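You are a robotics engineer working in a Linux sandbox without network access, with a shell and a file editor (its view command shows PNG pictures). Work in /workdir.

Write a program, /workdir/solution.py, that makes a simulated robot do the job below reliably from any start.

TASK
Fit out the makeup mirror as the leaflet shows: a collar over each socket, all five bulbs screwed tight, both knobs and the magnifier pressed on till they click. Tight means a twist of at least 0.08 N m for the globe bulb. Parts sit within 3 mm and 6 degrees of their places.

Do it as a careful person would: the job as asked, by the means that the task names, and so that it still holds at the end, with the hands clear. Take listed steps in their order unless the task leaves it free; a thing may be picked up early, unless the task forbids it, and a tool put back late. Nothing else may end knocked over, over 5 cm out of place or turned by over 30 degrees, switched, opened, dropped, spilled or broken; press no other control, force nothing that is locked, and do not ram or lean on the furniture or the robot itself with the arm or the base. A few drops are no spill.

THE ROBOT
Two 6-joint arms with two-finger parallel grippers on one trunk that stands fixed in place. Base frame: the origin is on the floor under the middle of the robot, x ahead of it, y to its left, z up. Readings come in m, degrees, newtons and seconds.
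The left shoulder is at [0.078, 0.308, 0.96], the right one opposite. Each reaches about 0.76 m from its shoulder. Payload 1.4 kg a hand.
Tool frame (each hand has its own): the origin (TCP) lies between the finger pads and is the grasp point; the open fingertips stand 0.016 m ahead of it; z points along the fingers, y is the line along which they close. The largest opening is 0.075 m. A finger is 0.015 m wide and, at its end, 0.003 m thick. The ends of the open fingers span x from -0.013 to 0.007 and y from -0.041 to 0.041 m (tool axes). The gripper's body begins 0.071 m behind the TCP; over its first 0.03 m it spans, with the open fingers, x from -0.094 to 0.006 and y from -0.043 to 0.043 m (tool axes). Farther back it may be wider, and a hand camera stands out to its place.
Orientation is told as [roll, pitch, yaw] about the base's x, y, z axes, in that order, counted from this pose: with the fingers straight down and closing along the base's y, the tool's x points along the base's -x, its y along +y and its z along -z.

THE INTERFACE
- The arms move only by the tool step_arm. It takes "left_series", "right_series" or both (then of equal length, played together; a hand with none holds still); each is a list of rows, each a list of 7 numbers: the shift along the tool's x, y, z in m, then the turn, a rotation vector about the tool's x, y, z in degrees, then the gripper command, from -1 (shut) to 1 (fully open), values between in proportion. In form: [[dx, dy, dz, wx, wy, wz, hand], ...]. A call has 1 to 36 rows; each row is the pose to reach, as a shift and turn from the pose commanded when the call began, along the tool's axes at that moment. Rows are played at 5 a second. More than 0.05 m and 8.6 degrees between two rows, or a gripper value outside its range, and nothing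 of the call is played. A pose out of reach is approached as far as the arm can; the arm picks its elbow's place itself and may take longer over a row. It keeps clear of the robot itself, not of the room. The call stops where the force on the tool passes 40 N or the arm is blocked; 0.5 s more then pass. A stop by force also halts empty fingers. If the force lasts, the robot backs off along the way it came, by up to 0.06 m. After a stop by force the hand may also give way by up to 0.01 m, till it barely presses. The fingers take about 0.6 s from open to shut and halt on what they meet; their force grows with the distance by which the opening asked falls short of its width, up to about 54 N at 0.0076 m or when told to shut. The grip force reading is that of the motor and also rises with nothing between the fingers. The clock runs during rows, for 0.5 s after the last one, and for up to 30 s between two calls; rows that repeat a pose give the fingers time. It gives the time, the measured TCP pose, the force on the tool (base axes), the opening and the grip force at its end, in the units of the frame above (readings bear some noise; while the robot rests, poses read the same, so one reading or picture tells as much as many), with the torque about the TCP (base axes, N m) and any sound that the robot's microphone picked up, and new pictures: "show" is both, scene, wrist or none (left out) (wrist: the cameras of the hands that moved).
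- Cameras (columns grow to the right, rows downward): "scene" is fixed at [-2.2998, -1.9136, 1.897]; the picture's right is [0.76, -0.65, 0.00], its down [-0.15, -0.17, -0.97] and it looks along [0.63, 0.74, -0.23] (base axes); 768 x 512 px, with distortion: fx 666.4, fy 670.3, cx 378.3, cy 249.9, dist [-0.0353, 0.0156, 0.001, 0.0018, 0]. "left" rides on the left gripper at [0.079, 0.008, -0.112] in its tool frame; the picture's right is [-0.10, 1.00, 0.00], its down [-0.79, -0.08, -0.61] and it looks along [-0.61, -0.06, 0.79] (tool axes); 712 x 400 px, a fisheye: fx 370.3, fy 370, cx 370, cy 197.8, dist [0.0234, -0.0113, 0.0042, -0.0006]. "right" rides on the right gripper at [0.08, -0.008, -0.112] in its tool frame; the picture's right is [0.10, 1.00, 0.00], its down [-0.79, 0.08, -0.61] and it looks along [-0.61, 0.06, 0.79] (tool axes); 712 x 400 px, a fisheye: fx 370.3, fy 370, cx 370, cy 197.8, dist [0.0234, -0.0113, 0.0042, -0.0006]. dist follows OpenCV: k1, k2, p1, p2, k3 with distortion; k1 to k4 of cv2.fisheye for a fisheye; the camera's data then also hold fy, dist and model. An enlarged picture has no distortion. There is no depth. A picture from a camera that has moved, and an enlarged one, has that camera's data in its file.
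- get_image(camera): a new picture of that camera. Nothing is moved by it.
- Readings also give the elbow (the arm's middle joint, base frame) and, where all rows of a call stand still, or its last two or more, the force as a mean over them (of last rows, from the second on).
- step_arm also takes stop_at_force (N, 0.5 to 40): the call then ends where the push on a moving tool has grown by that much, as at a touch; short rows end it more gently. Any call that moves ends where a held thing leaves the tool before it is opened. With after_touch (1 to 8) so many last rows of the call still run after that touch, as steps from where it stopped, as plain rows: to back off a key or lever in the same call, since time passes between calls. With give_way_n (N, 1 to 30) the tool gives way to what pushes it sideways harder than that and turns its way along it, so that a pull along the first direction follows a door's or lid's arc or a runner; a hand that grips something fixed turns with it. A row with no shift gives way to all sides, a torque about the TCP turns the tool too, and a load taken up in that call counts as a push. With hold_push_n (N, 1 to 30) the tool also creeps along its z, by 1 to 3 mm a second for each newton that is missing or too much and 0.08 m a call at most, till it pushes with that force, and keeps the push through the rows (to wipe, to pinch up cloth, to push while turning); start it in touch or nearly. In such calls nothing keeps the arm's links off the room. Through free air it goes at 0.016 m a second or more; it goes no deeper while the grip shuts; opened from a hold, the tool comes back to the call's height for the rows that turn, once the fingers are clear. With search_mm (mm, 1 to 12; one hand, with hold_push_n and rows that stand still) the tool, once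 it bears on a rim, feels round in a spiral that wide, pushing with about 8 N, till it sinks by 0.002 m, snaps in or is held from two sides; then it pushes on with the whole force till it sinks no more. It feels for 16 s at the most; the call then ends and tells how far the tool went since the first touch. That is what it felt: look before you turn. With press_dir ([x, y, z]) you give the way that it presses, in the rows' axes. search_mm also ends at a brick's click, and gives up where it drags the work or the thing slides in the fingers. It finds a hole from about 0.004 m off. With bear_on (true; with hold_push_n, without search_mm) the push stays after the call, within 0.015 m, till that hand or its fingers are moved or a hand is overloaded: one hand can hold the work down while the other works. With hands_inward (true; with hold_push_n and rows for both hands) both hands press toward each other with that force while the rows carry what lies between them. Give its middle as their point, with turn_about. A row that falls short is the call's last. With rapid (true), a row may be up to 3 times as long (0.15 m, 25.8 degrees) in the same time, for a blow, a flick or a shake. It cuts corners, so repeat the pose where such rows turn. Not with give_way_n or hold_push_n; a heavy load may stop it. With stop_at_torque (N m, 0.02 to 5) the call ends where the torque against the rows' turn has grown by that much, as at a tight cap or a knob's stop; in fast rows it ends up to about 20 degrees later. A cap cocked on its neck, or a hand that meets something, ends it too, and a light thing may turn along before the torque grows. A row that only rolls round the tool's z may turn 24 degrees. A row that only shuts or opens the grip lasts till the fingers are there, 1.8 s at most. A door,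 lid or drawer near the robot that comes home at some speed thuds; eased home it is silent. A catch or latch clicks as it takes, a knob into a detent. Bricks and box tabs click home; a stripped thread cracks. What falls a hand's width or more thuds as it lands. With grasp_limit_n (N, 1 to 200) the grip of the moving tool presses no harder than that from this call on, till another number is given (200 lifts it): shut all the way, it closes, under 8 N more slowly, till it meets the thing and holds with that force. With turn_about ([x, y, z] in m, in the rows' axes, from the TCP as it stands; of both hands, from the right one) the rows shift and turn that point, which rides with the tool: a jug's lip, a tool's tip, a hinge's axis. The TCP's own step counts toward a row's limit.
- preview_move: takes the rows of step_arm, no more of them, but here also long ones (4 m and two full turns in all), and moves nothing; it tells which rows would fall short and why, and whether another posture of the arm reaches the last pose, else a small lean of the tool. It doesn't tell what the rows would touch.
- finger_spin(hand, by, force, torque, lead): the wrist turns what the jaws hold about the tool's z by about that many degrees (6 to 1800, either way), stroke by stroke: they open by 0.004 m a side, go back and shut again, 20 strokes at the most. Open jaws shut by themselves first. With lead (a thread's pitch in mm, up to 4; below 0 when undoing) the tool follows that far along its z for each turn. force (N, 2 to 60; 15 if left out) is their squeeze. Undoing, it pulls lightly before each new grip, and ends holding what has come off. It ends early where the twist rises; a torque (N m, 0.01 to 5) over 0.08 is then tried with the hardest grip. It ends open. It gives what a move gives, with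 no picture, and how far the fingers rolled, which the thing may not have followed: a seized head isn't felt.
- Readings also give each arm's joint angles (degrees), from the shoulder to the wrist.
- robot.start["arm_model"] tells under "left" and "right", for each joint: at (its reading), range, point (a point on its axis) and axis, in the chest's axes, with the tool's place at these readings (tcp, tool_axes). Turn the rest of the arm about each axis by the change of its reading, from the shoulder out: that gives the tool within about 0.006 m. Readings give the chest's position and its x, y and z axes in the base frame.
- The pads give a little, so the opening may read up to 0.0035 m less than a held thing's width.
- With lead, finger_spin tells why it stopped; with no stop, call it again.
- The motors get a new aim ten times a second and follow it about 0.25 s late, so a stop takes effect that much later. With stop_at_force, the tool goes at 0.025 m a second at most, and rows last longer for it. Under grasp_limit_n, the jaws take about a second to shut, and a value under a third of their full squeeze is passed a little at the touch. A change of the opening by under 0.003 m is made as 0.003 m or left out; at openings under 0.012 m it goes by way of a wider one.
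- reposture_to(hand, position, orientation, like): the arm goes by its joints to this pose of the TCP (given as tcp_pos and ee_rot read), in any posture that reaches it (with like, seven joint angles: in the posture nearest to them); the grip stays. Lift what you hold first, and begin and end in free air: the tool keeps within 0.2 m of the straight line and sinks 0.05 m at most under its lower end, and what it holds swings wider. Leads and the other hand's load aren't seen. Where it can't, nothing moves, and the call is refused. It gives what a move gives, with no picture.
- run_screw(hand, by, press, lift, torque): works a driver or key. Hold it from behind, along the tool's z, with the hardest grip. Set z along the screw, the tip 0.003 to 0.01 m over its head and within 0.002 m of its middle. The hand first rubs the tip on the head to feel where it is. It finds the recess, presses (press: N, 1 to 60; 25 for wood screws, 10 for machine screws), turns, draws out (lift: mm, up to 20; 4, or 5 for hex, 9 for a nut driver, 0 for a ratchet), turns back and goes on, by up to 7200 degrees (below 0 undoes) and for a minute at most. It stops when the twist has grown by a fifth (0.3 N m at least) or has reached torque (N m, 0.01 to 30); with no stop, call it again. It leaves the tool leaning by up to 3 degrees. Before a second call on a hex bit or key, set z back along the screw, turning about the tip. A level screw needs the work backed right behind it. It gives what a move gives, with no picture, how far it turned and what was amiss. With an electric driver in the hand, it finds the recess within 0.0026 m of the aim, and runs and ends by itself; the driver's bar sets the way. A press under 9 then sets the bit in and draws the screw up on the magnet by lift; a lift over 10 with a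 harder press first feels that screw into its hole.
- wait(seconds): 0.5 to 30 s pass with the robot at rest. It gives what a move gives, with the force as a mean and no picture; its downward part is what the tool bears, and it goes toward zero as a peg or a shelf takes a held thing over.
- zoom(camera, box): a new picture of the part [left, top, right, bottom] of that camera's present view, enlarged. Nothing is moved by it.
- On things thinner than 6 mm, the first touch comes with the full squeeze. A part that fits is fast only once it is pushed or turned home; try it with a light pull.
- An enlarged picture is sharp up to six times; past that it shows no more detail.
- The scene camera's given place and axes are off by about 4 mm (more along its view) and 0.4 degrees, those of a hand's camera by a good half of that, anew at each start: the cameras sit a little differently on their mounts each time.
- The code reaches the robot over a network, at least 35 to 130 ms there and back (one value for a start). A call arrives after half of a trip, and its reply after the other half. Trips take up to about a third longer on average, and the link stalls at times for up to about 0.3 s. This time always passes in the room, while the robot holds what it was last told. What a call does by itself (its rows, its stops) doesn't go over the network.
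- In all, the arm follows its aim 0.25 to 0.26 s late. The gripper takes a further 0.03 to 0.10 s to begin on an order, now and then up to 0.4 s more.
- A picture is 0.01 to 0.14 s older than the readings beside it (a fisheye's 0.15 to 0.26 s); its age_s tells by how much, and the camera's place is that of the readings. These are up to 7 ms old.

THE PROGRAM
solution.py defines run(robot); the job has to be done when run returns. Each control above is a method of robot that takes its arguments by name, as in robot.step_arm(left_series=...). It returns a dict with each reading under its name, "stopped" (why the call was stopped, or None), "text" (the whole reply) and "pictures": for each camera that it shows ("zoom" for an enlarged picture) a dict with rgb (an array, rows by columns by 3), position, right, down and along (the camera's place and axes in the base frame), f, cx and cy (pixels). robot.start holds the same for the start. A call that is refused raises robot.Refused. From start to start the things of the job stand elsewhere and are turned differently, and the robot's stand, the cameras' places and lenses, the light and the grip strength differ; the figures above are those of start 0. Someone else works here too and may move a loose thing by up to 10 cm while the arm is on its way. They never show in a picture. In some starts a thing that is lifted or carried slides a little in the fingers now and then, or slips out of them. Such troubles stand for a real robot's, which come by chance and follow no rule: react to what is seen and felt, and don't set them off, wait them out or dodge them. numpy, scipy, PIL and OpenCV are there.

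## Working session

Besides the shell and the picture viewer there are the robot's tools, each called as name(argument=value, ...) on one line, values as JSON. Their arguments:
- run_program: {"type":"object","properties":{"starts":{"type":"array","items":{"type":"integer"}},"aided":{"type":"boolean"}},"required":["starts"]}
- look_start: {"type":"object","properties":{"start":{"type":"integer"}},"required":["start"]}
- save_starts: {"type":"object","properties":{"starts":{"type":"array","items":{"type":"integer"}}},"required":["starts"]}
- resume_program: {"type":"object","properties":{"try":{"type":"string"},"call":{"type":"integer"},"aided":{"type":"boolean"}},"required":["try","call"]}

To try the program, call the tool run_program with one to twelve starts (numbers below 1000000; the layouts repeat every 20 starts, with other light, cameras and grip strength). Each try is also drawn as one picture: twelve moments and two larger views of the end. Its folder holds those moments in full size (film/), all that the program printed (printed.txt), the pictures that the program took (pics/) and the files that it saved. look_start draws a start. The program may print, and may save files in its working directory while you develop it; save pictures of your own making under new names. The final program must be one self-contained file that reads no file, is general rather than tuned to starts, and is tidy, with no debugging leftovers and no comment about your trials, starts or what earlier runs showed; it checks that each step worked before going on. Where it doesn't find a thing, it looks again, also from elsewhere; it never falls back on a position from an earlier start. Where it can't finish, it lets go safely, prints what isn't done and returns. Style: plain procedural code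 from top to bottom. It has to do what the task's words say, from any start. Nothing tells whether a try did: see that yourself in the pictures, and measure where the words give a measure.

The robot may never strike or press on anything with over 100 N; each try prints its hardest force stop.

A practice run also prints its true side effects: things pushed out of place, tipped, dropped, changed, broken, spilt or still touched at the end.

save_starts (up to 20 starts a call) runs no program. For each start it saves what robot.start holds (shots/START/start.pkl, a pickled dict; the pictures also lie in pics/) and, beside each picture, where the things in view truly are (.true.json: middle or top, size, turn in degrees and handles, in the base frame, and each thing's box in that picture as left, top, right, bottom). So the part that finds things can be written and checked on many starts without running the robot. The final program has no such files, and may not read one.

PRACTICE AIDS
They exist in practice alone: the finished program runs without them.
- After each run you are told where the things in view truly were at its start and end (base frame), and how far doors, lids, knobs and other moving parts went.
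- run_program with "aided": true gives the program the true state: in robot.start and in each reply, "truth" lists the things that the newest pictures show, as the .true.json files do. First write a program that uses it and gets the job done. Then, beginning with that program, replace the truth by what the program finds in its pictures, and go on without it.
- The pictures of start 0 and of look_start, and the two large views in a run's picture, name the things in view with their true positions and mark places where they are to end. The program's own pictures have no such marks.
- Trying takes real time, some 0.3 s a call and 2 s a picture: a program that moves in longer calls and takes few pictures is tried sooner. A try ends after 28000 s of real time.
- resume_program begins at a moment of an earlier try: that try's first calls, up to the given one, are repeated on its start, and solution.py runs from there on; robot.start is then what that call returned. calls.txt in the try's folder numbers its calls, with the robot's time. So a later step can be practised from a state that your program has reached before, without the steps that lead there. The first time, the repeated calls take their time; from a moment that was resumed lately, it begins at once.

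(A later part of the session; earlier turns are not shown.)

```bash
cd /workdir; cp -r dev/src dev/src_wip; cp dev/src_v4/* dev/src/; cat dev/src/00_head.py dev/src/10_arm.py
```

```text
"""Fit out the makeup mirror in the leaflet's order: magnifier, knobs, collars, bulbs.

The arms are soft and their readings are off, so every fine move is checked with a hand camera:
outlines of the known shapes are fitted to the picture, and a Kalman filter keeps the arms' pose
errors and the frame's place. The far sockets are out of reach, so the frame is drawn nearer for
the work and pushed back at the end. Lengths are in metres, in the base frame.
"""
import cv2
import numpy as np
from scipy.ndimage import map_coordinates
from scipy.spatial.transform import Rotation

MM = 0.001
DEG = np.pi / 180
UP = np.array([0.0, 0.0, 1.0])
HANDS = ('left', 'right')
SIDE = {'left': 1, 'right': -1}

# The robot.
JOINTS = [0, 1, 3, 4, 5, 6]
STIFFNESS = np.array([80.0, 80.0, 80.0, 10.0, 10.0, 10.0])
FRICTION_LAG = np.array([0.2, 0.65, 0.3, 0.35, 0.3, 0.35]) * DEG
FINGERS_DOWN = np.diag([-1.0, 1.0, -1.0])
FULL_OPENING = 0.075
FISHEYE_SHIFT = (-0.7, -0.55)  # pixels by which a whole picture is out of register with an enlarged one
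FINGER_TIP = MM * np.array([(-18.8, 0, 0), (-4, 0, 16), (5.1, 0.6, 16.6), (5.1, 3.2, 16.6), (7, 4.9, 0)])
# Where the left hand looks at the frame from at first: position, lean and swing in degrees.
SURVEY_POSES = [([0.42, 0.10, 0.93], 20, 0), ([0.48, 0.05, 0.88], 20, -35), ([0.46, 0.08, 0.88], 15, 35),
                ([0.38, 0.05, 0.95], 20, 20), ([0.46, 0.16, 0.92], 15, -25), ([0.44, 0.0, 0.90], 15, 10)]

# The desk, the mat on it and the holder in which the bulbs stand.
DESK_TOP = 0.740
MAT_TOP = 0.748
HOLDER_HEIGHT = 0.020
HOLDER_BORDER = 0.026
BULB_STAND = 0.006

# The frame in its own axes: origin under its middle, x towards the single far socket.
SLAB_HALF = np.array([0.145, 0.125])
SLAB_TOP = 0.026
SLAB_BEVEL = 0.0065
SOCKET_TOP = 0.042
SOCKETS = {'near left': (-0.060, 0.098), 'far left': (0.050, 0.098), 'top': (0.117, 0.0),
           'far right': (0.050, -0.098), 'near right': (-0.060, -0.098)}
SHAFTS = {'left shaft': (-0.120, 0.040), 'right shaft': (-0.120, -0.040)}
SEATS = {**SOCKETS, **SHAFTS, 'ring': (-0.052, -0.030)}
RING_TOP = 0.0328

# Heights of a part's foot over the frame's underside: where it meets its seat, below which it is no longer
# caught on the seat's rim, where it comes to rest without force, and where it is home.
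MOUTH = {'magnifier': RING_TOP, 'knob': 0.038, 'collar': SOCKET_TOP, 'bulb': SOCKET_TOP}
ENTERED = {'magnifier': 0.0303, 'knob': 0.0345, 'collar': 0.038, 'bulb': 0.0376}
RESTING = {'magnifier': 0.0286, 'knob': 0.027, 'collar': SLAB_TOP, 'bulb': 0.0364}
SEATED = {'magnifier': 0.0274, 'knob': 0.0258, 'collar': SLAB_TOP, 'bulb': 0.0283}

# Round shapes as (radius, height) corners of their convex profiles, from the foot up.
GLOBE_RADIUS = 0.021
GLOBE_HEIGHT = 0.039
PROFILES = {
    'socket': MM * np.array([(11, 0), (11, 15), (10, 16)]),
    'collar': MM * np.array([(18.5, 0), (18.9, 0.4), (18.9, 14), (18, 14.85)]),
    'magnifier': MM * np.array([(24.1, 0), (25, 0.9), (25, 15.9), (24.75, 16.5), (24.2, 16.7)]),
    'knob': MM * np.array([(12.2, 0), (12.2, 16.2), (11.55, 17.7), (10, 18.4)]),
    'bulb': np.array([(GLOBE_RADIUS * np.cos(a), GLOBE_HEIGHT + GLOBE_RADIUS * np.sin(a))
                      for a in np.linspace(-85, 85, 24) * DEG]),
    'neck': MM * np.array([(11, 14), (11, 22)]),
    'stem': MM * np.array([(6.4, 2.8), (6.9, 3.3), (6.9, 14)]),
}

# Mixes of red, green and blue in which a thing stands out from what lies round it.
DARK = np.array([-1.0, -1.0, -1.0]) / 3
PALE = np.array([0.5, 0.0, 0.5])
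BRASS = np.array([1.0, 0.0, -1.0])
PINK = np.array([1.0, -1.0, 0.0])
TINTS = {'socket': DARK, 'collar': BRASS, 'magnifier': PINK, 'knob': DARK, 'bulb': PALE}
INLAYS = {'collar': (0.0127, 0.0149, DARK), 'magnifier': (0.022, 0.0172, -PINK), 'knob': (0.00917, 0.0184, BRASS)}

# How each part is handled: its hand, the fingers' least lean, their squeeze, and a point of the tool
# that is put on the part's axis at some height above the foot.
HAND_FOR = {'magnifier': 'left', 'knob': 'right', 'collar': 'left', 'bulb': 'right'}
LEAN = {'magnifier': 25 * DEG, 'knob': 20 * DEG, 'collar': 30 * DEG, 'bulb': 30 * DEG}
SQUEEZE = {'magnifier': 40, 'knob': 40, 'collar': 25, 'bulb': 30}
TIP = MM * np.array([0.5, 0.0, 12.0])
GRIP = {'magnifier': (TIP, 0.0145), 'knob': (TIP, 0.012), 'collar': (TIP, 0.0105),
        'bulb': (MM * np.array([-3.0, 0.0, 3.0]), GLOBE_HEIGHT)}
JAW_ROOM = 0.014
PRESS_POINT = MM * np.array([4.0, 0.0, 16.6])
PITCH = 0.0028
SWING = 35 * DEG  # half of a screwing stroke
TIGHT = 0.3  # N m; well over what is asked, well under what turns the frame

# The steps in the leaflet's order, in stages: how far behind the mat's edge the frame's middle stands, and what is fitted.
STAGES = [
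    (0.125, [('magnifier', 'ring'), ('knob', 'left shaft'), ('knob', 'right shaft')]),
    (0.028, [('collar', seat) for seat in ('top', 'far right', 'far left', 'near right', 'near left')]
     + [('bulb', seat) for seat in ('top', 'far left', 'far right')]),
    (0.080, [('bulb', 'near left'), ('bulb', 'near right')]),
]

state = {}


class Mishap(Exception):
    """A step that did not work."""


# ---------------------------------------------------------------- geometry

def turn(vector):
    return cv2.Rodrigues(np.asarray(vector, float))[0]


def turn_vector(matrix):
    return Rotation.from_matrix(matrix).as_rotvec()


def unit(vector):
    return vector / np.linalg.norm(vector, axis=-1, keepdims=True)


def flat(vector):
    return np.array([vector[0], vector[1], 0.0])


def apart(first, second):
    """The distance between two points as seen from above."""
    return np.linalg.norm(flat(first) - flat(second))


def circle(radius, height, angles):
    return np.stack([radius * np.cos(angles), radius * np.sin(angles), np.full(len(angles), height)], 1)


def placed(pose, points):
    """Points given in the axes of a pose (position, rotation matrix)."""
    return np.asarray(points) @ pose[1].T + pose[0]


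def compose(outer, inner):
    return placed(outer, inner[0]), outer[1] @ inner[1]


def inverse(pose):
    return -pose[1].T @ pose[0], pose[1].T


def shifted(pose, vector):
    return pose[0] + vector, pose[1]


def loose(shift, angle):
    """The covariance of a twist that is about so large."""
    return np.diag(np.r_[np.ones(3) * shift, np.ones(3) * angle] + 1e-6) ** 2


def twist_between(start, goal):
    return np.r_[goal[0] - start[0], turn_vector(goal[1] @ start[1].T)]


def twisted(pose, twist, pivot=None):
    """The pose turned by twist[3:] about the pivot, or about its own origin, and shifted by twist[:3]."""
    pivot = pose[0] if pivot is None else pivot
    rotation = turn(twist[3:])
    return pivot + rotation @ (pose[0] - pivot) + twist[:3], rotation @ pose[1]


# ---------------------------------------------------------------- the arms

def arm_chain(start, hand):
    """The joints' points, axes and readings and the tool's pose in the posture of the arm's model."""
    model, chest = start['arm_model'][hand], np.array(start['chest position'])
    tool_axes = Rotation.from_matrix(np.array(model['tool_axes']).T).as_matrix()
    points, axes, angles, ranges = (np.array(model[key], float)[JOINTS] for key in ('point', 'axis', 'at', 'range'))
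    return {'points': chest + points, 'axes': unit(axes), 'angles': angles * DEG, 'ranges': ranges * DEG,
            'tool': (chest + model['tcp'], tool_axes)}


def forward(hand, angles):
    """The tool's pose as it would be read at these joint angles, and its Jacobian."""
    chain = state['chain'][hand]
    pose = (np.zeros(3), np.eye(3))
    points, axes = [], []
    for point, axis, angle in zip(chain['points'], chain['axes'], angles - chain['angles']):
        points.append(placed(pose, point))
        axes.append(pose[1] @ axis)
        rotation = turn(axis * angle)
        pose = compose(pose, (point - rotation @ point, rotation))
    tool = compose(pose, chain['tool'])
    return tool, np.vstack([np.cross(axes, tool[0] - np.array(points)).T, np.array(axes).T])


def arm_base(hand):
    return flat(state['chain'][hand]['points'][0])


def bearing(hand, position):
    away = flat(position) - arm_base(hand)
    return np.arctan2(away[1], away[0])


def solve_arm(hand, pose):
    """Joint angles for a pose as read, and whether the arm takes it with room to spare."""
    angles = np.array([-SIDE[hand] * bearing(hand, pose[0]), 45 * DEG, 70 * DEG, 45 * DEG, 90 * DEG, 0.0])
    for _ in range(25):
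        reached, jacobian = forward(hand, angles)
        miss = twist_between(reached, pose)
        if np.abs(miss).max() < 1e-5:
            break
        step = np.linalg.solve(jacobian.T @ jacobian + 1e-5 * np.eye(6), jacobian.T @ miss)
        angles = angles + step * min(1.0, 0.4 / np.abs(step).max())
        angles[2] = max(angles[2], 16 * DEG)
    low, high = state['chain'][hand]['ranges'].T
    inside = (angles > low + 3 * DEG).all() and (angles < high - 3 * DEG).all()
    return angles, bool(inside and angles[2] > 38 * DEG and np.abs(miss).max() < 1e-3)


def reading(hand, name):
    return np.array(state['readings'][f'{hand}_{name}'], float).squeeze()


def read_pose(hand):
    rotation = Rotation.from_euler('xyz', reading(hand, 'ee_rot'), degrees=True).as_matrix()
    return reading(hand, 'tcp_pos'), rotation @ FINGERS_DOWN


def error_model(hand, pose):
    """How the filter's state moves the true tool away from a pose as read (a twist about the TCP).

    Each arm has 15 entries: joint offsets, a shift and a turn at the tool, and a shift of its base.
    """
    jacobian = forward(hand, solve_arm(hand, pose)[0])[1]
    matrix = np.zeros((6, 33))
    first = 15 * HANDS.index(hand)
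    matrix[:, first:first + 15] = np.hstack([jacobian, np.kron(np.eye(2), pose[1]), np.eye(6, 3)])
    return matrix


def as_true(hand, pose):
    return twisted(pose, error_model(hand, pose) @ state['mean'], pose[0])


def as_read(hand, pose):
    guess = pose
    for _ in range(2):
        error = error_model(hand, guess) @ state['mean']
        guess = twisted(pose, -error, pose[0])
    return guess


def tool_pose(hand):
    """Where the tool truly is: the readings, corrected by the filter and by the latest picture."""
    pose = as_true(hand, read_pose(hand))
    return twisted(pose, state['seen offset'][hand], pose[0])


def leaning(hand, position, lean, swing=0.0):
    """A tool pose whose fingers lean away from the arm's base, swung about the vertical."""
    return np.array(position, float), turn(UP * (bearing(hand, position) + swing)) @ turn([0, -lean, 0]) @ FINGERS_DOWN


def outward(hand, pose):
    return unit(flat(pose[0]) - arm_base(hand))


def reachable(hand, pose):
    return solve_arm(hand, shifted(as_read(hand, pose), 0.006 * outward(hand, pose)))[1]


def loaded(hand, pose, force, point=None):
    """The command under which the springy arm, held at this pose, bears on a point with a force."""
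    angles = solve_arm(hand, pose)[0]
    unloaded, jacobian = forward(hand, angles)
    lever = np.zeros(3) if point is None else point - pose[0]
    bent = forward(hand, angles + jacobian.T @ np.r_[force, np.cross(lever, force)] / STIFFNESS)[0]
    return pose[0] + bent[0] - unloaded[0], bent[1] @ unloaded[1].T @ pose[1]


def call(control, **arguments):
    try:
        reply = getattr(state['robot'], control)(**arguments)
    except state['robot'].Refused as refusal:
        raise Mishap(f'{control} was refused: {refusal}')
    state['readings'].update(reply)
    state['clicks'] += any('heard' in line and ('snap' in line or 'click' in line) for line in reply['text'].splitlines())
    DBG['calls'] += 1  #dbg
    return reply


def led(hand, start, goal):
    """The two ends of a straight move, with each joint commanded ahead by what its friction holds back."""
    ends = [solve_arm(hand, pose)[0] for pose in (start, goal)]
    lead = state['lead'][hand] = np.clip(state['lead'][hand] + 2 * (ends[1] - ends[0]), -FRICTION_LAG, FRICTION_LAG)
    return [twisted(pose, forward(hand, angles)[1] @ lead) for pose, angles in zip((start, goal), ends)]


def play(paths, pace=0.03, rest=3, turn_pace=6 * DEG, **options):
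    """Command each hand along its list of poses, at most `pace` a row, then let the arms settle."""
    rows = {hand: [] for hand in paths}
    for goals in zip(*paths.values()):
        legs = {hand: led(hand, state['command'][hand], goal) for hand, goal in zip(paths, goals)}
        steps = {hand: twist_between(*leg) for hand, leg in legs.items()}
        count = 1 + int(max(max(np.linalg.norm(s[:3]) / pace, np.linalg.norm(s[3:]) / turn_pace) for s in steps.values()))
        for hand, goal in zip(paths, goals):
            rows[hand] += [twisted(legs[hand][0], steps[hand] * (i + 1) / count) for i in range(count)]
            state['command'][hand] = goal
    for hand in paths:
        rows[hand] += rows[hand][-1:] * rest
    texts = []
    for first in range(0, len(rows[hand]), 36):
        series = {}
        for hand in paths:
            part = [compose(inverse(state['sent'][hand]), pose) for pose in rows[hand][first:first + 36]]
            series[hand + '_series'] = [[*p.tolist(), *(turn_vector(r) / DEG).tolist(), state['jaws'][hand]] for p, r in part]
        reply = call('step_arm', **series, **options)
        state['sent'].update({hand: rows[hand][first:first + 36][-1] for hand in paths})
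        texts.append(reply['text'])
        trace(reply, paths)  #dbg
        if reply['stopped'] or 'out of reach' in reply['text']:
            for hand in paths:
                state['command'][hand] = state['sent'][hand] = read_pose(hand)
                state['lead'][hand] = np.zeros(6)
            break
    for hand in paths:
        held = state['held'][hand]
        if held and ('left the tool' in texts[-1] or reading(hand, 'width') < 0.5 * width_of(held['kind'])):
            state['held'][hand] = None
            state['lost'] = hand, held['kind'], placed(tool_pose(hand), held['pose'][0])
            raise Mishap(f"the {held['kind']} slipped out of the fingers")
    return '\n'.join(texts)


def set_jaws(openings, squeeze=200):
    """Open each hand's jaws to a width; a width of zero shuts them with the given squeeze."""
    for hand, opening in openings.items():
        state['jaws'][hand] = float(min(1.0, 2 * opening / FULL_OPENING - 1))
    return play({hand: [state['command'][hand]] for hand in openings}, grasp_limit_n=squeeze)


def drawn_in(hand, command):
    """A commanded pose, drawn towards the arm's base if it lies beyond reach."""
    for _ in range(25):
        if solve_arm(hand, command)[1]:
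            break
        command = shifted(command, -0.004 * outward(hand, command))
    return command
```

```bash
cd /workdir; cat dev/src/20_see.py dev/src/30_frame.py
```

```text
# ---------------------------------------------------------------- pictures

def project(view, points):
    """Pixel places of points in the base frame."""
    picture, (position, axes) = view['picture'], view['camera']
    x, y, z = np.moveaxis((np.asarray(points) - position) @ axes, -1, 0)
    if picture.get('model') == 'fisheye':
        radius = np.hypot(x, y) + 1e-12
        angle = np.arctan2(radius, z)
        scale = angle * np.polyval([*picture['dist'][::-1], 1.0], np.minimum(angle, 1.4) ** 2) / radius
    else:
        scale = 1 / np.maximum(z, 1e-3)
    return np.stack([picture['cx'] + picture['f'] * scale * x,
                     picture['cy'] + picture.get('fy', picture['f']) * scale * y], -1)


def sample(image, pixels, order=1, outside=0.0):
    return map_coordinates(image, [pixels[..., 1], pixels[..., 0]], order=order, cval=outside)


def paint_hull(mask, view, points):
    hull = cv2.convexHull(np.clip(project(view, points), -4000, 4000).round().astype(np.int32))
    cv2.fillConvexPoly(mask, hull, 1)


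def gripper_mask(view):
    """The pixels that the fingers and the gripper's body may cover."""
    mask = np.zeros(view['image'].shape[:2], np.uint8)
    half = float(reading(view['hand'], 'width')) / 2
    finger = MM * np.array([(-8, -3, 19), (9, -3, 19), (-8, 6, 19), (9, 6, 19), (9, -3, -75), (-94, -3, -71),
                            (-94, 6, -71), (9, 25, -75), (-50, 25, -71), (12, 13, -20)])
    body = MM * np.array([(x, y, z) for x in (-94, 9) for y in (-55, 55) for z in (-85, -64)])
    for corners in (finger + [0, half, 0], (finger + [0, half, 0]) * [1, -1, 1], body):
        edges = corners[:, None, None] + np.linspace(0, 1, 5)[:, None] * (corners[None] - corners[:, None])[:, :, None]
        paint_hull(mask, view, placed(view['tool'], edges.reshape(-1, 3)))
    return mask


def take_view(hand, box=None):
    """A picture of a hand's camera, or an enlarged part of it, with the best known camera pose."""
    if box is None:
        picture = call('get_image', camera=hand)['pictures'][hand]
        picture = dict(picture, cx=picture['cx'] + FISHEYE_SHIFT[0], cy=picture['cy'] + FISHEYE_SHIFT[1])
    else:
        picture = call('zoom', camera=hand, box=box)['pictures']['zoom']
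    axes = Rotation.from_matrix(np.array([picture['right'], picture['down'], picture['along']]).T).as_matrix()
    mount = state['camera place'][hand] - state['mount error'][hand], read_pose(hand)[1].T @ axes
    tool = tool_pose(hand)
    image = cv2.GaussianBlur(picture['rgb'].astype(np.float32), (0, 0), 0.7 if box is None else 1.2)
    view = {'hand': hand, 'picture': picture, 'image': image, 'mount': mount,
            'tool': tool, 'camera': compose(tool, mount), 'scale': picture['f'] / 370}
    view['gripper'] = gripper_mask(view)
    if box is None:
        state['wide view'][hand] = view
    keep_view(view)  #dbg
    return view


def take_close_view(hand, point, radius):
    """An enlarged picture of a ball of this radius round a point."""
    wide = state['wide view'][hand]
    wide = dict(wide, camera=compose(tool_pose(hand), wide['mount']))
    half = min(wide['picture']['f'] * radius / np.linalg.norm(point - wide['camera'][0]), 190)
    middle = np.clip(project(wide, point), half, np.array(wide['image'].shape[1::-1]) - half)
    return take_view(hand, [int(v) for v in (*(middle - half), *(middle + half))])


# ---------------------------------------------------------------- fitting shapes to a picture

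def solid(profile, grown=0.0):
    angles = np.linspace(0, 2 * np.pi, 64, endpoint=False)
    middle = profile[:, 1].mean()
    return np.vstack([circle(r + grown, z + grown * np.sign(z - middle), angles) for r, z in profile])


def silhouette(eye, profile, count):
    """Points on the outline of a round solid as seen from the eye, and the outline's directions."""
    points = solid(profile)
    along = unit(points.mean(0) - eye)
    right = unit(np.cross(along, [0.01, 0.02, 1.0]))
    rays = points - eye
    plane = np.stack([rays @ right, rays @ np.cross(along, right)], 1) / (rays @ along)[:, None]
    order = cv2.convexHull((plane * 1e4).astype(np.float32), returnPoints=False)[:, 0]
    order = np.append(order, order[0])
    length = np.r_[0, np.cumsum(np.linalg.norm(np.diff(plane[order], axis=0), axis=1))]
    at = (np.arange(count) + 0.5) / count * length[-1]
    outline = np.stack([np.interp(at, length, points[order, k]) for k in range(3)], 1)
    return outline, unit(np.diff(points[order], axis=0))[np.searchsorted(length, at) - 1]


def edge(points, directions, tint, spread=1.0, hidden=None):
    """A piece of outline. Its tint falls off towards the left of its direction; None stands for any change."""
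    return {'points': points, 'directions': directions, 'tint': tint, 'spread': spread, 'hidden': hidden}


def rim(radius, height, angles, tint, **options):
    """An arc that is seen from above, with the tint inside it."""
    return edge(circle(radius, height, angles), -circle(1.0, 0.0, angles + np.pi / 2), tint, **options)


def find_edge(view, pose, piece, reach):
    """Search across a piece of outline: its points in view, their normals and the edges' pixels."""
    points = placed(pose, piece['points'])
    pixels = project(view, points)
    along = unit(project(view, points + 1e-4 * piece['directions'] @ pose[1].T) - pixels)
    normals = np.stack([along[:, 1], -along[:, 0]], 1)
    offsets = np.arange(-reach - 2, reach + 2.1, 0.5)
    lines = pixels[:, None] + offsets[:, None] * normals[:, None]
    hidden = np.zeros(view['image'].shape[:2], np.uint8) if piece['hidden'] is None else piece['hidden']
    shown = ~sample(hidden, lines, order=0, outside=1).any(1)
    colours = np.stack([sample(view['image'][..., k], lines) for k in range(3)], 2)
    change = colours[:, :-4] - colours[:, 4:]
    fall = np.sqrt((change ** 2).mean(2)) if piece['tint'] is None else change @ piece['tint']
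    best = np.clip((fall * (1 - 0.3 * (offsets[2:-2] / reach) ** 2)).argmax(1), 1, fall.shape[1] - 2)
    before, peak, after = (fall[np.arange(len(best)), best + k] for k in (-1, 0, 1))
    offset = offsets[best + 2] + 0.25 * np.clip((before - after) / np.minimum(before - 2 * peak + after, -1e-6), -2, 2)
    found = (peak > 5) & (np.abs(offset) < reach - 0.4)
    if piece['tint'] is DARK:
        offset = offset + 0.35
    return {'points': piece['points'][shown], 'normals': normals[shown], 'found': found[shown],
            'pixels': (pixels + offset[:, None] * normals)[shown], 'spread': np.full(shown.sum(), piece['spread'])}


def fit(view, outline, pose, covariance, pivot, reaches):
    """Move a model, within a prior on its twist about the pivot, till its outline meets the edges.

    Returns the pose, its twist and covariance, the number of edge points matched and their share of those in view.
    """
    prior = np.linalg.inv(covariance)
    twist, moved = np.zeros(6), pose
    for reach in reaches:
        pieces = [find_edge(view, moved, piece, reach) for piece in outline(view, moved)]
        seen = {key: np.concatenate([piece[key] for piece in pieces]) for key in pieces[0]}
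        for _ in range(4):
            points = placed(moved, seen['points'])
            pixels = project(view, points)
            miss = ((seen['pixels'] - pixels) * seen['normals']).sum(1)
            slope = np.stack([((project(view, points + 1e-5 * axis) - pixels) * seen['normals']).sum(1) / 1e-5
                              for axis in np.eye(3)], 1)
            jacobian = np.hstack([slope, np.cross(points - pivot - twist[:3], slope)])
            spread = seen['spread'] * max(1.0, reach / 3)
            weight = seen['found'] / spread ** 2 / (1 + (miss / (0.6 * spread)) ** 2)
            information = prior + jacobian.T @ (jacobian * weight[:, None])
            twist = twist + np.linalg.solve(information, jacobian.T @ (weight * miss) - prior @ twist)
            moved = twisted(pose, twist, pivot)
    matched = seen['found'] & (np.abs(miss) < seen['spread'] * np.sqrt(view['scale']))
    keep_fit(view, pixels, matched, miss)  #dbg
    return {'pose': moved, 'twist': twist, 'covariance': np.linalg.inv(information),
            'matched': int(matched.sum()), 'share': matched.sum() / max(len(matched), 1)}


# ---------------------------------------------------------------- finding the frame

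def frame_pose():
    x, y, yaw = state['mean'][30:]
    return np.array([x, y, MAT_TOP]), turn(UP * yaw)


def seat_point(seat, height, frame=None):
    return placed(frame or frame_pose(), [*SEATS[seat], height])


def frame_solids():
    """What stands on the frame: kind and foot point in the frame's axes."""
    solids = [('socket', [*SEATS[seat], SLAB_TOP]) for seat in SOCKETS if ('collar', seat) not in state['fitted']]
    solids += [(kind, [*SEATS[seat], SEATED[kind]]) for kind, seat in state['fitted']]
    return [(kind, np.array(foot)) for kind, foot in solids]


def held_mask(view):
    mask = view['gripper'].copy()
    held = state['held'][view['hand']]
    if held:
        profile = np.vstack([PROFILES[held['kind']], [0.008, 0.0]])
        paint_hull(mask, view, placed(compose(view['tool'], held['pose']), solid(profile, 0.003)))
    return mask


def frame_outline(view, pose):
    """The frame's edges as this view shows them, each with a mask of what hides it."""
    eye = placed(inverse(pose), view['camera'][0])
    hidden = held_mask(view)
    pieces = []
    around = np.linspace(0, 2 * np.pi, 24, endpoint=False)
    for kind, foot in sorted(frame_solids(), key=lambda item: np.linalg.norm(item[1] + UP * PROFILES[item[0]][-1, 1] - eye)):
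        if kind != 'bulb':
            points, directions = silhouette(eye - foot, PROFILES[kind], 36)
            pieces.append(edge(points + foot, directions, TINTS[kind], 1.0 if kind == 'socket' else 2.5, hidden))
        if kind == 'collar':
            top = rim(0.011, SOCKET_TOP - MM, around, -BRASS, spread=1.5, hidden=hidden)
            pieces.append(dict(top, points=top['points'] + flat(foot)))
        hidden = hidden.copy()
        paint_hull(hidden, view, placed(pose, solid(PROFILES[kind], MM) + foot))
    if ('magnifier', 'ring') not in state['fitted']:
        centre = flat(SEATS['ring'])
        facing = np.arctan2(*(eye - centre)[1::-1])
        for piece in (rim(0.0287, RING_TOP, facing + np.pi + np.linspace(-1.2, 1.2, 20), DARK, hidden=hidden),
                      rim(0.0262, RING_TOP, facing + np.linspace(-0.9, 0.9, 16), -DARK, hidden=hidden)):
            pieces.append(dict(piece, points=piece['points'] + centre))
    for axis, sign in ((0, 1), (0, -1), (1, 1), (1, -1)):
        normal = sign * np.eye(3)[axis]
        along = np.cross(normal, UP)
        near = eye @ normal > SLAB_HALF[axis]
        core = normal * (SLAB_HALF[axis] - SLAB_BEVEL) + UP * (SLAB_BEVEL if near else SLAB_TOP - SLAB_BEVEL)
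        line = core + SLAB_BEVEL * unit(np.cross(eye - core, along))
        points = line + np.linspace(-1, 1, 30)[:, None] * (SLAB_HALF[1 - axis] - 0.015) * along
        pieces.append(edge(points, np.tile(along, (30, 1)), PALE, 4.0 if near else 1.5, hidden))
    return pieces


def guess_frame(view, covariance):
    """A coarse search for the frame: its white top against what lies beside it and stands on it."""
    pairs = []
    for axis, sign in ((0, 1), (0, -1), (1, 1), (1, -1)):
        normal = sign * np.eye(3)[axis]
        near = placed(inverse(frame_pose()), view['camera'][0]) @ normal > SLAB_HALF[axis]
        for share in np.linspace(-0.9, 0.9, 8):
            border = normal * SLAB_HALF[axis] + np.cross(normal, UP) * share * SLAB_HALF[1 - axis]
            pairs.append((border - 0.008 * normal + UP * SLAB_TOP, border + 0.008 * normal + UP * SLAB_TOP * (not near)))
    for kind, foot in frame_solids():
        radius = PROFILES[kind][:, 0].max()
        if kind in ('socket', 'collar', 'knob'):
            pairs += [(foot + way * (radius + 0.007), foot + way * radius / 2 + UP * 0.008)
                      for way in circle(1.0, 0.0, np.linspace(0, 2 * np.pi, 8, endpoint=False))]
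    points = placed(frame_pose(), pairs) - view['tool'][0]
    whiteness = cv2.GaussianBlur(np.log(view['image'].min(2) + 10), (0, 0), 1.5)
    hidden = held_mask(view)
    random = np.random.default_rng(0)
    best = np.zeros((1, 6))
    for count, shrink in ((12000, 1.0), (3000, 0.25), (2000, 0.1), (2000, 0.04)):
        twists = best[random.integers(len(best), size=count)] + shrink * random.multivariate_normal(np.zeros(6), covariance, count)
        turned = np.einsum('nij,pkj->npki', Rotation.from_rotvec(twists[:, 3:]).as_matrix(), points, optimize=True)
        pixels = project(view, turned + twists[:, None, None, :3] + view['tool'][0])
        values = sample(whiteness, pixels, order=0)
        contrast = np.clip(values[..., 0] - values[..., 1], -0.1, 0.5)
        score = np.where(sample(hidden, pixels, order=0, outside=1).any(2), 0.2, contrast).sum(1)
        score -= 0.1 * np.einsum('ni,ij,nj->n', twists, np.linalg.inv(covariance), twists)
        best = twists[np.argsort(-score)[:15]]
    return best[0]


def loosen_frame(shift, angle):
    """Allow for the frame having moved by about so much."""
    state['covariance'][30:, 30:] += np.diag([shift, shift, angle]) ** 2


def match_frame(view):
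    """Fit the frame to a view, and correct the filter and the view's camera pose by it; False if it isn't seen."""
    hand, pivot, frame = view['hand'], view['tool'][0], frame_pose()
    model = -error_model(hand, read_pose(hand))
    model[:, 30:] = np.array([[1, 0, 0, 0, 0, 0], [0, 1, 0, 0, 0, 0], [*np.cross(UP, pivot - frame[0]), 0, 0, 1]]).T
    play_noise = loose(1.2 * MM, 0.2 * DEG)
    for shift, angle, least in ((2 * MM, 0.7 * DEG, 60), (0.015, 5 * DEG, 90), (0.06, 12 * DEG, 90)):
        slack = model[:, 30:] @ np.diag([shift, shift, angle]) ** 2 @ model[:, 30:].T
        covariance = model @ state['covariance'] @ model.T + play_noise + slack
        start = guess_frame(view, covariance) if np.trace(covariance[:3, :3]) > (6 * MM) ** 2 else np.zeros(6)
        result = fit(view, frame_outline, twisted(frame, start, pivot), covariance, pivot, (10, 6, 4, 3, 2))
        note('frame fit', hand, shift, result['matched'], int(result['matched'] / max(result['share'], 0.01)))  #dbg
        if result['share'] > 0.55:
            break
    if result['share'] <= 0.55 or result['matched'] < least:
        return False
    found = result['pose']
    twist = np.r_[placed(found, placed(inverse(frame), pivot)) - pivot, turn_vector(found[1] @ frame[1].T)]
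    twist -= state['seen offset'][hand]
    noise = result['covariance'] + play_noise
    if twist @ np.linalg.solve(model @ state['covariance'] @ model.T + noise, twist) > 30:
        loosen_frame(0.05, 10 * DEG)
    gain = state['covariance'] @ model.T @ np.linalg.inv(model @ state['covariance'] @ model.T + noise)
    state['mean'] = state['mean'] + gain @ twist
    state['covariance'] = state['covariance'] - gain @ model @ state['covariance']
    view['tool'] = compose(compose(frame_pose(), inverse(found)), view['tool'])
    view['camera'] = compose(view['tool'], view['mount'])
    expected = as_true(hand, read_pose(hand))
    state['seen offset'][hand] = np.r_[view['tool'][0] - expected[0], turn_vector(view['tool'][1] @ expected[1].T)]
    note('  twist', twist[:3] / MM, twist[3:] / DEG, 'offset', state['seen offset'][hand][:3] / MM, 'frame', state['mean'][30:32], state['mean'][32] / DEG)  #dbg
    return True


def look(hand):
    """A picture of the hand's camera; where it shows the frame, the tool's true pose is taken from it."""
    view = take_view(hand)
    match_frame(view)
    return view
```

```bash
cd /workdir; cat dev/src/35_parts.py dev/src/40_move.py
```

```text
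# ---------------------------------------------------------------- finding the parts

def finger_outline(view, pose):
    pieces = []
    for side in (1, -1):
        corners = (FINGER_TIP + [0, reading(view['hand'], 'width') / 2, 0]) * [1, side, 1]
        for start, end, count in zip(corners, corners[1:], (8, 4, 3, 8)):
            points = start + np.linspace(0.15, 0.85, count)[:, None] * (end - start)
            pieces.append(edge(points, np.tile(side * unit(end - start), (count, 1)), DARK))
    return pieces


def calibrate_mount(hand):
    """Find how far the camera sits from its given place, by the fingertips in its pictures."""
    for close, spread, reaches in ((False, 3 * MM, (14, 8, 4, 2)), (True, MM, (8, 4, 3))):
        view = take_close_view(hand, placed(tool_pose(hand), [0, 0, 0.008]), 0.05) if close else take_view(hand)
        result = fit(view, finger_outline, view['tool'], loose(spread, 0.0), view['tool'][0], reaches)
        note('mount', hand, result['matched'], int(result['matched'] / max(result['share'], 0.01)), result['twist'][:3] @ view['tool'][1] / MM)  #dbg
        if result['matched'] > 25:
            state['mount error'][hand] += result['twist'][:3] @ view['tool'][1]


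def width_of(kind):
    return 2 * PROFILES[kind][:, 0].max()


def height_of(kind):
    return PROFILES[kind][:, 1].max()


def part_outline(kind, hidden=None, lowest=-1.0):
    """A part's outline from some height up, and the rim of what is set into its top."""
    def outline(view, pose):
        points, directions = silhouette(placed(inverse(pose), view['camera'][0]), PROFILES[kind], 48)
        shown = points[:, 2] > lowest
        pieces = [edge(points[shown], directions[shown], TINTS[kind], hidden=hidden)]
        if kind in INLAYS:
            radius, height, tint = INLAYS[kind]
            pieces.append(rim(radius, height, np.linspace(0, 2 * np.pi, 32, endpoint=False), tint, hidden=hidden))
        return pieces
    return outline


def bulb_outline(view, pose):
    """The outline of a bulb that is seen whole: globe, neck and threaded stem."""
    eye = placed(inverse(pose), view['camera'][0])
    pieces = []
    for name, count, others in (('bulb', 48, ['neck']), ('neck', 40, ['bulb']), ('stem', 40, ['neck'])):
        points, directions = silhouette(eye, PROFILES[name], count)
        covered = np.zeros(view['image'].shape[:2], np.uint8)
        for other in others:
            paint_hull(covered, view, placed(pose, solid(PROFILES[other], MM)))
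        free = sample(covered, project(view, placed(pose, points)), order=0) == 0
        pieces.append(edge(points[free], directions[free], None, 2.0 if name == 'stem' else 1.0))
    return pieces


def globe_outline(view, pose):
    return bulb_outline(view, pose)[:2]


def seat_outline(kind):
    """What shows of a part that is in its seat."""
    return globe_outline if kind == 'bulb' else part_outline(kind, lowest=0.007 if kind == 'magnifier' else -1.0)


def outline_contrast(view, kind, feet, hidden):
    """How well the picture agrees with an upright part standing at each of these places."""
    profile = PROFILES[kind]
    rays = unit(feet + UP * profile[:, 1].mean() - view['camera'][0])
    right = unit(np.cross(rays, UP))
    angles = (np.arange(16)[:, None] + 0.5) * np.pi / 8
    normals = np.cos(angles) * right[:, None] + np.sin(angles) * np.cross(right, rays)[:, None]
    level = normals * [1, 1, 0]
    corner = profile[(np.stack([np.linalg.norm(level, axis=2), normals[..., 2]], 2) @ profile.T).argmax(2)]
    border = feet[:, None] + corner[..., :1] * unit(level) + corner[..., 1:] * UP
    pairs = [(border - 1.8 * MM * normals, border + 1.8 * MM * normals, TINTS[kind])]
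    if kind in INLAYS:
        radius, height, tint = INLAYS[kind]
        pairs.append((*(feet[:, None] + circle(radius + step, height, angles[:, 0]) for step in (-2.2 * MM, 1.8 * MM)), tint))
    total, count = 0.0, 0
    for inside, outside, tint in pairs:
        inside, outside = project(view, inside), project(view, outside)
        tinted = np.log(view['image'] + 8) @ tint.astype(np.float32)
        shown = (sample(hidden, inside, order=0, outside=1) + sample(hidden, outside, order=0, outside=1)) == 0
        total += (np.clip((sample(tinted, inside) - sample(tinted, outside)) / 0.25, -0.3, 1.0) * shown).sum(1)
        count += shown.sum(1)
    return total / np.maximum(count + 2, 14 * len(pairs))


def ground_under(points):
    """The height of what lies under each point: the frame, the mat or the desk."""
    on_frame = (np.abs(placed(inverse(frame_pose()), points)[..., :2]) < SLAB_HALF).all(-1)
    x, y, _ = placed(inverse(state['home']), points).T
    on_mat = (x > -state['mat']['front']) & (y < state['mat']['left']) & (y > -state['mat']['right'])
    return np.where(on_frame, MAT_TOP + SLAB_TOP, np.where(on_mat, MAT_TOP, DESK_TOP))


def find_mat_edge(view, way, reaches, lanes):
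    """How far the blue mat reaches from the frame's middle along one of its axes."""
    points = placed(frame_pose(), reaches[:, None, None] * way + lanes)
    blueness = np.median(sample(np.log(view['image'] + 8) @ -BRASS, project(view, points)), axis=1)
    return reaches[6 + np.correlate(blueness, [1] * 6 + [0] + [-1] * 6).argmax()]


def spot_parts(view, kind, around, radius, rise=None):
    """The feet of the upright parts of a kind that the view shows within a radius of a place, best first.

    They are looked for at some rise over the ground or, with none given, at the height of the place.
    """
    steps = np.arange(-radius, radius, 2 * MM)
    feet = around + np.stack([*np.meshgrid(steps, steps), np.zeros((len(steps),) * 2)], 2).reshape(-1, 3)
    feet = feet[np.linalg.norm(feet - around, axis=1) < radius]
    hidden = held_mask(view)
    if rise is not None:
        feet[:, 2] = ground_under(feet) + rise
        for other, foot in frame_solids():
            paint_hull(hidden, view, placed(frame_pose(), solid(PROFILES[other], MM) + foot))
    scores = np.concatenate([outline_contrast(view, kind, some, hidden) for some in np.array_split(feet, 1 + len(feet) // 5000)])
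    found = []
    while scores.max() > 0.4:
        foot = feet[scores.argmax()]
        score = scores.max()  #dbg
        scores[np.linalg.norm(feet - foot, axis=1) < 0.75 * width_of(kind)] = 0
        result = fit(view, part_outline(kind, hidden), (foot, np.eye(3)), loose([5 * MM, 5 * MM, MM], 0.3 * DEG), foot, (5, 3, 2))
        note('spot', kind, result['pose'][0], 'score %.2f' % score, result['matched'], int(result['matched'] / max(result['share'], 0.01)))  #dbg
        if result['matched'] > 25 and result['share'] > 0.6:
            found.append(result['pose'][0])
    return found


def forget_part(kind, foot):
    state['parts'][kind] = [other for other in state['parts'][kind] if apart(other, foot) > 0.015]


def update_parts(view, kind, around, radius):
    """Replace what is known of the loose parts of a kind near a place by what the view shows."""
    found = spot_parts(view, kind, around, radius, BULB_STAND if kind == 'bulb' else 0.0)
    for foot in state['parts'][kind]:
        covered = sample(held_mask(view), project(view, foot + solid(PROFILES[kind])), order=0, outside=1)
        if apart(foot, around) < radius and not covered.any():
            forget_part(kind, foot)
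    for foot in found:
        forget_part(kind, foot)
    state['parts'][kind] += found


def fit_slid(view, outline, pose, middle):
    """Fit a part that may have slid or tilted between the fingers, trying the least slides first."""
    slides = [(shift, tilt) for shift in range(-4, 5) for tilt in range(-3, 4)]
    points = sum(len(piece['points']) for piece in outline(view, pose))
    best = None
    for count, (shift, tilt) in enumerate(sorted(slides, key=lambda slide: np.hypot(*slide))):
        result = {'pose': twisted(pose, np.r_[3 * MM * shift * view['camera'][1][:, 1], 10 * DEG * tilt * view['tool'][1][:, 1]], middle)}
        for reaches in ((14, 9, 6), (6, 4, 3)):
            result = fit(view, outline, result['pose'], loose(3 * MM, 4 * DEG), middle, reaches)
        result['share'] = min(result['share'], result['matched'] / points)
        result['score'] = result['share'] - 0.02 * np.hypot(shift, tilt)
        if best is None or result['score'] > best['score']:
            best = result
        if best['share'] > 0.74 - 0.002 * count:
            break
    best['tries'] = count + 1  #dbg
    return best


def measure_held(hand, outline=None):
    """Find in an enlarged picture how the held part lies in the fingers."""
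    held = state['held'][hand]
    kind = held['kind']
    middle = placed(compose(tool_pose(hand), held['pose']), UP * GRIP[kind][1])
    view = take_close_view(hand, middle - UP * (GRIP[kind][1] - height_of(kind) / 2), 0.6 * max(width_of(kind), height_of(kind)) + 0.01)
    before = compose(view['tool'], held['pose'])
    result = fit_slid(view, outline or (bulb_outline if kind == 'bulb' else part_outline(kind)), before, middle)
    note('held', kind, result['matched'], int(result['matched'] / max(result['share'], 0.01)), 'twist', twist_between(before, result['pose'])[:3] / MM, twist_between(before, result['pose'])[3:] / DEG, 'tries', result['tries'])  #dbg
    if result['share'] < 0.5:
        raise Mishap(f'the {kind} is not seen in the fingers')
    held['pose'] = compose(inverse(view['tool']), result['pose'])


def measure_seated(hand, kind, seat, height):
    """A part on its seat: how far off its foot is sideways, the foot's height and the tilt; None if it isn't seen."""
    look(hand)
    pose = (seat_point(seat, height), np.eye(3))
    view = take_close_view(hand, placed(pose, UP * 0.55 * height_of(kind)), 0.5 * max(width_of(kind), height_of(kind)) + 0.01)
    result = fit(view, seat_outline(kind), pose, loose([MM, MM, 3 * MM], 2 * DEG), placed(pose, UP * 0.01), (14, 8, 5, 3))
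    foot = placed(inverse(frame_pose()), result['pose'][0])
    note('seated', kind, seat, result['matched'], int(result['matched'] / max(result['share'], 0.01)), '%.2f %.2f z %.2f' % (*((foot[:2] - SEATS[seat]) / MM), foot[2] / MM), 'tilt', result['pose'][1][:2, 2] / DEG, 'T', tr(kind if kind != 'bulb' else 'globe', seat_point(seat, height)))  #dbg
    if result['share'] < 0.5:
        return None
    return {'aside': np.linalg.norm(foot[:2] - SEATS[seat]), 'height': foot[2], 'tilt': np.arccos(result['pose'][1][2, 2])}


# ---------------------------------------------------------------- moving among the things

def obstacles():
    """What stands about, as kinds and foot points."""
    things = [(kind, foot) for kind, feet in state['parts'].items() for foot in feet]
    return things + [(kind, placed(frame_pose(), foot)) for kind, foot in frame_solids()]


def blocks():
    """The frame and the bulbs' holder, as poses of their undersides with half lengths and heights."""
    return [(frame_pose(), np.r_[SLAB_HALF, SLAB_TOP - 0.004]), *state['holders']]


def clearance(pose, opening, spared):
    """The least gap between the gripper at a pose and the things round the spared point."""
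    finger = MM * np.array([(-4, 4, 16), (5, 4, 16), (-19, 4, 0), (7, 6, 0), (-38, 8, -20), (9, 12, -20), (9, 18, -45),
                            (-65, 12, -45), (-94, 8, -71), (9, 25, -71)]) + [0, opening / 2, 0]
    camera = MM * np.array([(x, y, z) for x, z in ((60, -95), (100, -125), (85, -150)) for y in (-30, 0, 30)])
    points = placed(pose, np.vstack([finger, finger * [1, -1, 1], camera]))
    gaps = [(np.abs(placed(inverse(block), points)) - size).max(1).min() for block, size in blocks()]
    for kind, foot in obstacles():
        if apart(foot, spared) > 0.01:
            beside = np.linalg.norm((points - foot)[:, :2], axis=1) - width_of(kind) / 2
            gaps.append(np.maximum(beside, points[:, 2] - foot[2] - height_of(kind)).min())
    return min(gaps)


def passing_height(hand, goal):
    """The height of the TCP at which the hand and its load clear all that stands near the way to a goal."""
    way = np.linspace(flat(tool_pose(hand)[0]), flat(goal[0]), 12)
    tops = [foot[2] + height_of(kind) for kind, foot in obstacles() if np.linalg.norm(way - flat(foot), axis=1).min() < 0.16]
    held = state['held'][hand]
    hang = max(0.017, -(goal[1] @ held['pose'][0])[2]) if held else 0.017
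    return max(tops + [MAT_TOP + SOCKET_TOP]) + hang + 0.02


def travel(hand, goal):
    """Go to a true pose: up, across and down."""
    end = as_read(hand, goal)
    state['seen offset'][hand] = np.zeros(6)
    for _ in range(3):
        start = state['command'][hand]
        path = []
        if apart(start[0], end[0]) > 0.02 or np.linalg.norm(twist_between(start, end)[3:]) > 12 * DEG:
            level = passing_height(hand, goal) + end[0][2] - goal[0][2]
            path = [drawn_in(hand, shifted(pose, UP * (level - pose[0][2]))) for pose in (start, end) if pose[0][2] < level - 0.003]
        play({hand: path + [end]}, pace=0.02 if state['held'][hand] else 0.03)
        if np.linalg.norm(read_pose(hand)[0] - end[0]) < 0.02:
            return
    raise Mishap(f'the {hand} hand did not get where it was sent')


def lift(hand, rise, pace=0.008):
    return play({hand: [drawn_in(hand, shifted(state['command'][hand], UP * rise))]}, pace=pace)


def park(hand):
    goal = leaning(hand, arm_base(hand) + [0.27, 0.06 * SIDE[hand], MAT_TOP + 0.2], 15 * DEG)
    if np.linalg.norm(tool_pose(hand)[0] - goal[0]) > 0.03:
        travel(hand, goal)


def park_other(hand):
    park(HANDS[1 - HANDS.index(hand)])


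def run_in(hand, command):
    """Come down to a command always from the same side, so that the joints' friction acts alike."""
    aside = 0.008 * (np.cross(UP, outward(hand, command)) - outward(hand, command))
    top = shifted(command, UP * 0.011)
    state['seen offset'][hand] = np.zeros(6)
    play({hand: [shifted(top, UP * 0.004), shifted(top, aside + UP * 0.008), top, command]}, pace=0.008)


def steer(hand, find_goal, tolerance, tries):
    """Come down to a goal, and correct the command till the pictures show the tool there."""
    run_in(hand, as_read(hand, find_goal(None)))
    for attempt in range(tries):
        view = look(hand)
        miss = twist_between(view['tool'], find_goal(view))
        note('miss', miss[:3] / MM, miss[3:] / DEG)  #dbg
        if attempt == tries - 1 or (np.linalg.norm(miss[:2]) < tolerance and np.linalg.norm(miss[3:5]) < 1.2 * DEG):
            return miss
        run_in(hand, twisted(state['command'][hand], miss * (0.7 if np.linalg.norm(miss[:3]) < 3 * MM else 1.0)))


def look_over(hand, place):
    """Look down on a place from above and in front."""
    away = flat(place) - arm_base(hand)
    position = arm_base(hand) + unit(away) * np.clip(np.linalg.norm(away) - 0.06, 0.3, 0.51) + UP * (MAT_TOP + 0.15)
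    park_other(hand)
    travel(hand, leaning(hand, position, 15 * DEG))
    return look(hand)


def search_places(hand):
    """The places to look over for a hand's parts: in front of the frame, beside it, and round about."""
    beside = [(-0.12, 0.28), (0.02, 0.24), (-0.12, 0.40), (-0.24, 0.24), (-0.1, 0.04)]
    return ([placed(frame_pose(), [-0.19, 0.1 * SIDE[hand], 0.0])]
            + [placed(state['home'], [x, y * SIDE[hand], 0.0]) for x, y in beside])


def look_for_parts():
    """Find the loose parts, from more places if some are missing."""
    for hand in HANDS:
        kinds = [kind for kind, _ in state['to do'] if HAND_FOR[kind] == hand]
        for count, place in enumerate(search_places(hand)):
            if count >= 2 and all(len(state['parts'][kind]) >= kinds.count(kind) for kind in kinds):
                break
            view = look_over(hand, place)
            for kind in sorted(set(kinds)):
                update_parts(view, kind, place, 0.22 if count else 0.1)
    note('parts', {kind: [list(np.round(foot[:2], 3).tolist()) for foot in feet] for kind, feet in state['parts'].items()})  #dbg


def survey():
    """Let each hand see the frame from several poses, which shows the arm's errors, and measure the mat."""
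    fronts = []
    for hand in HANDS:
        located = 0
        for position, lean, swing in SURVEY_POSES:
            travel(hand, leaning(hand, np.array(position) * [1, SIDE[hand], 1], lean * DEG, swing * DEG * SIDE[hand]))
            if not state['mount error'][hand].any():
                calibrate_mount(hand)
            located += match_frame(take_view(hand))
            if located == 3:
                break
        else:
            raise Mishap(f'the {hand} camera does not find the frame')
        park(hand)
        view, ahead, aside = look(hand), np.eye(3)[0], np.eye(3)[1] * SIDE[hand]
        fronts.append(find_mat_edge(view, -ahead, np.arange(0.12, 0.32, MM), np.linspace(0.1 * aside, 0.35 * aside, 26)))
        state['mat'][hand] = find_mat_edge(view, aside, np.arange(0.34, 0.56, MM), np.linspace(-0.18 * ahead, 0 * ahead, 26))
    state['home'], state['mat']['front'] = frame_pose(), np.mean(fronts)
    note('home', state['home'][0], fronts, state['mat'], tr('frame'))  #dbg


def note_holder():
    """Note the holder's place, by the bulbs that stand in it."""
    if state['parts']['bulb'] and not state['holders']:
        feet = placed(inverse(state['home']), state['parts']['bulb'])[:, :2]
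        low, high = feet.min(0) - HOLDER_BORDER, feet.max(0) + HOLDER_BORDER
        state['holders'].append((compose(state['home'], (flat(low + high) / 2, np.eye(3))), np.r_[(high - low) / 2, HOLDER_HEIGHT]))
```

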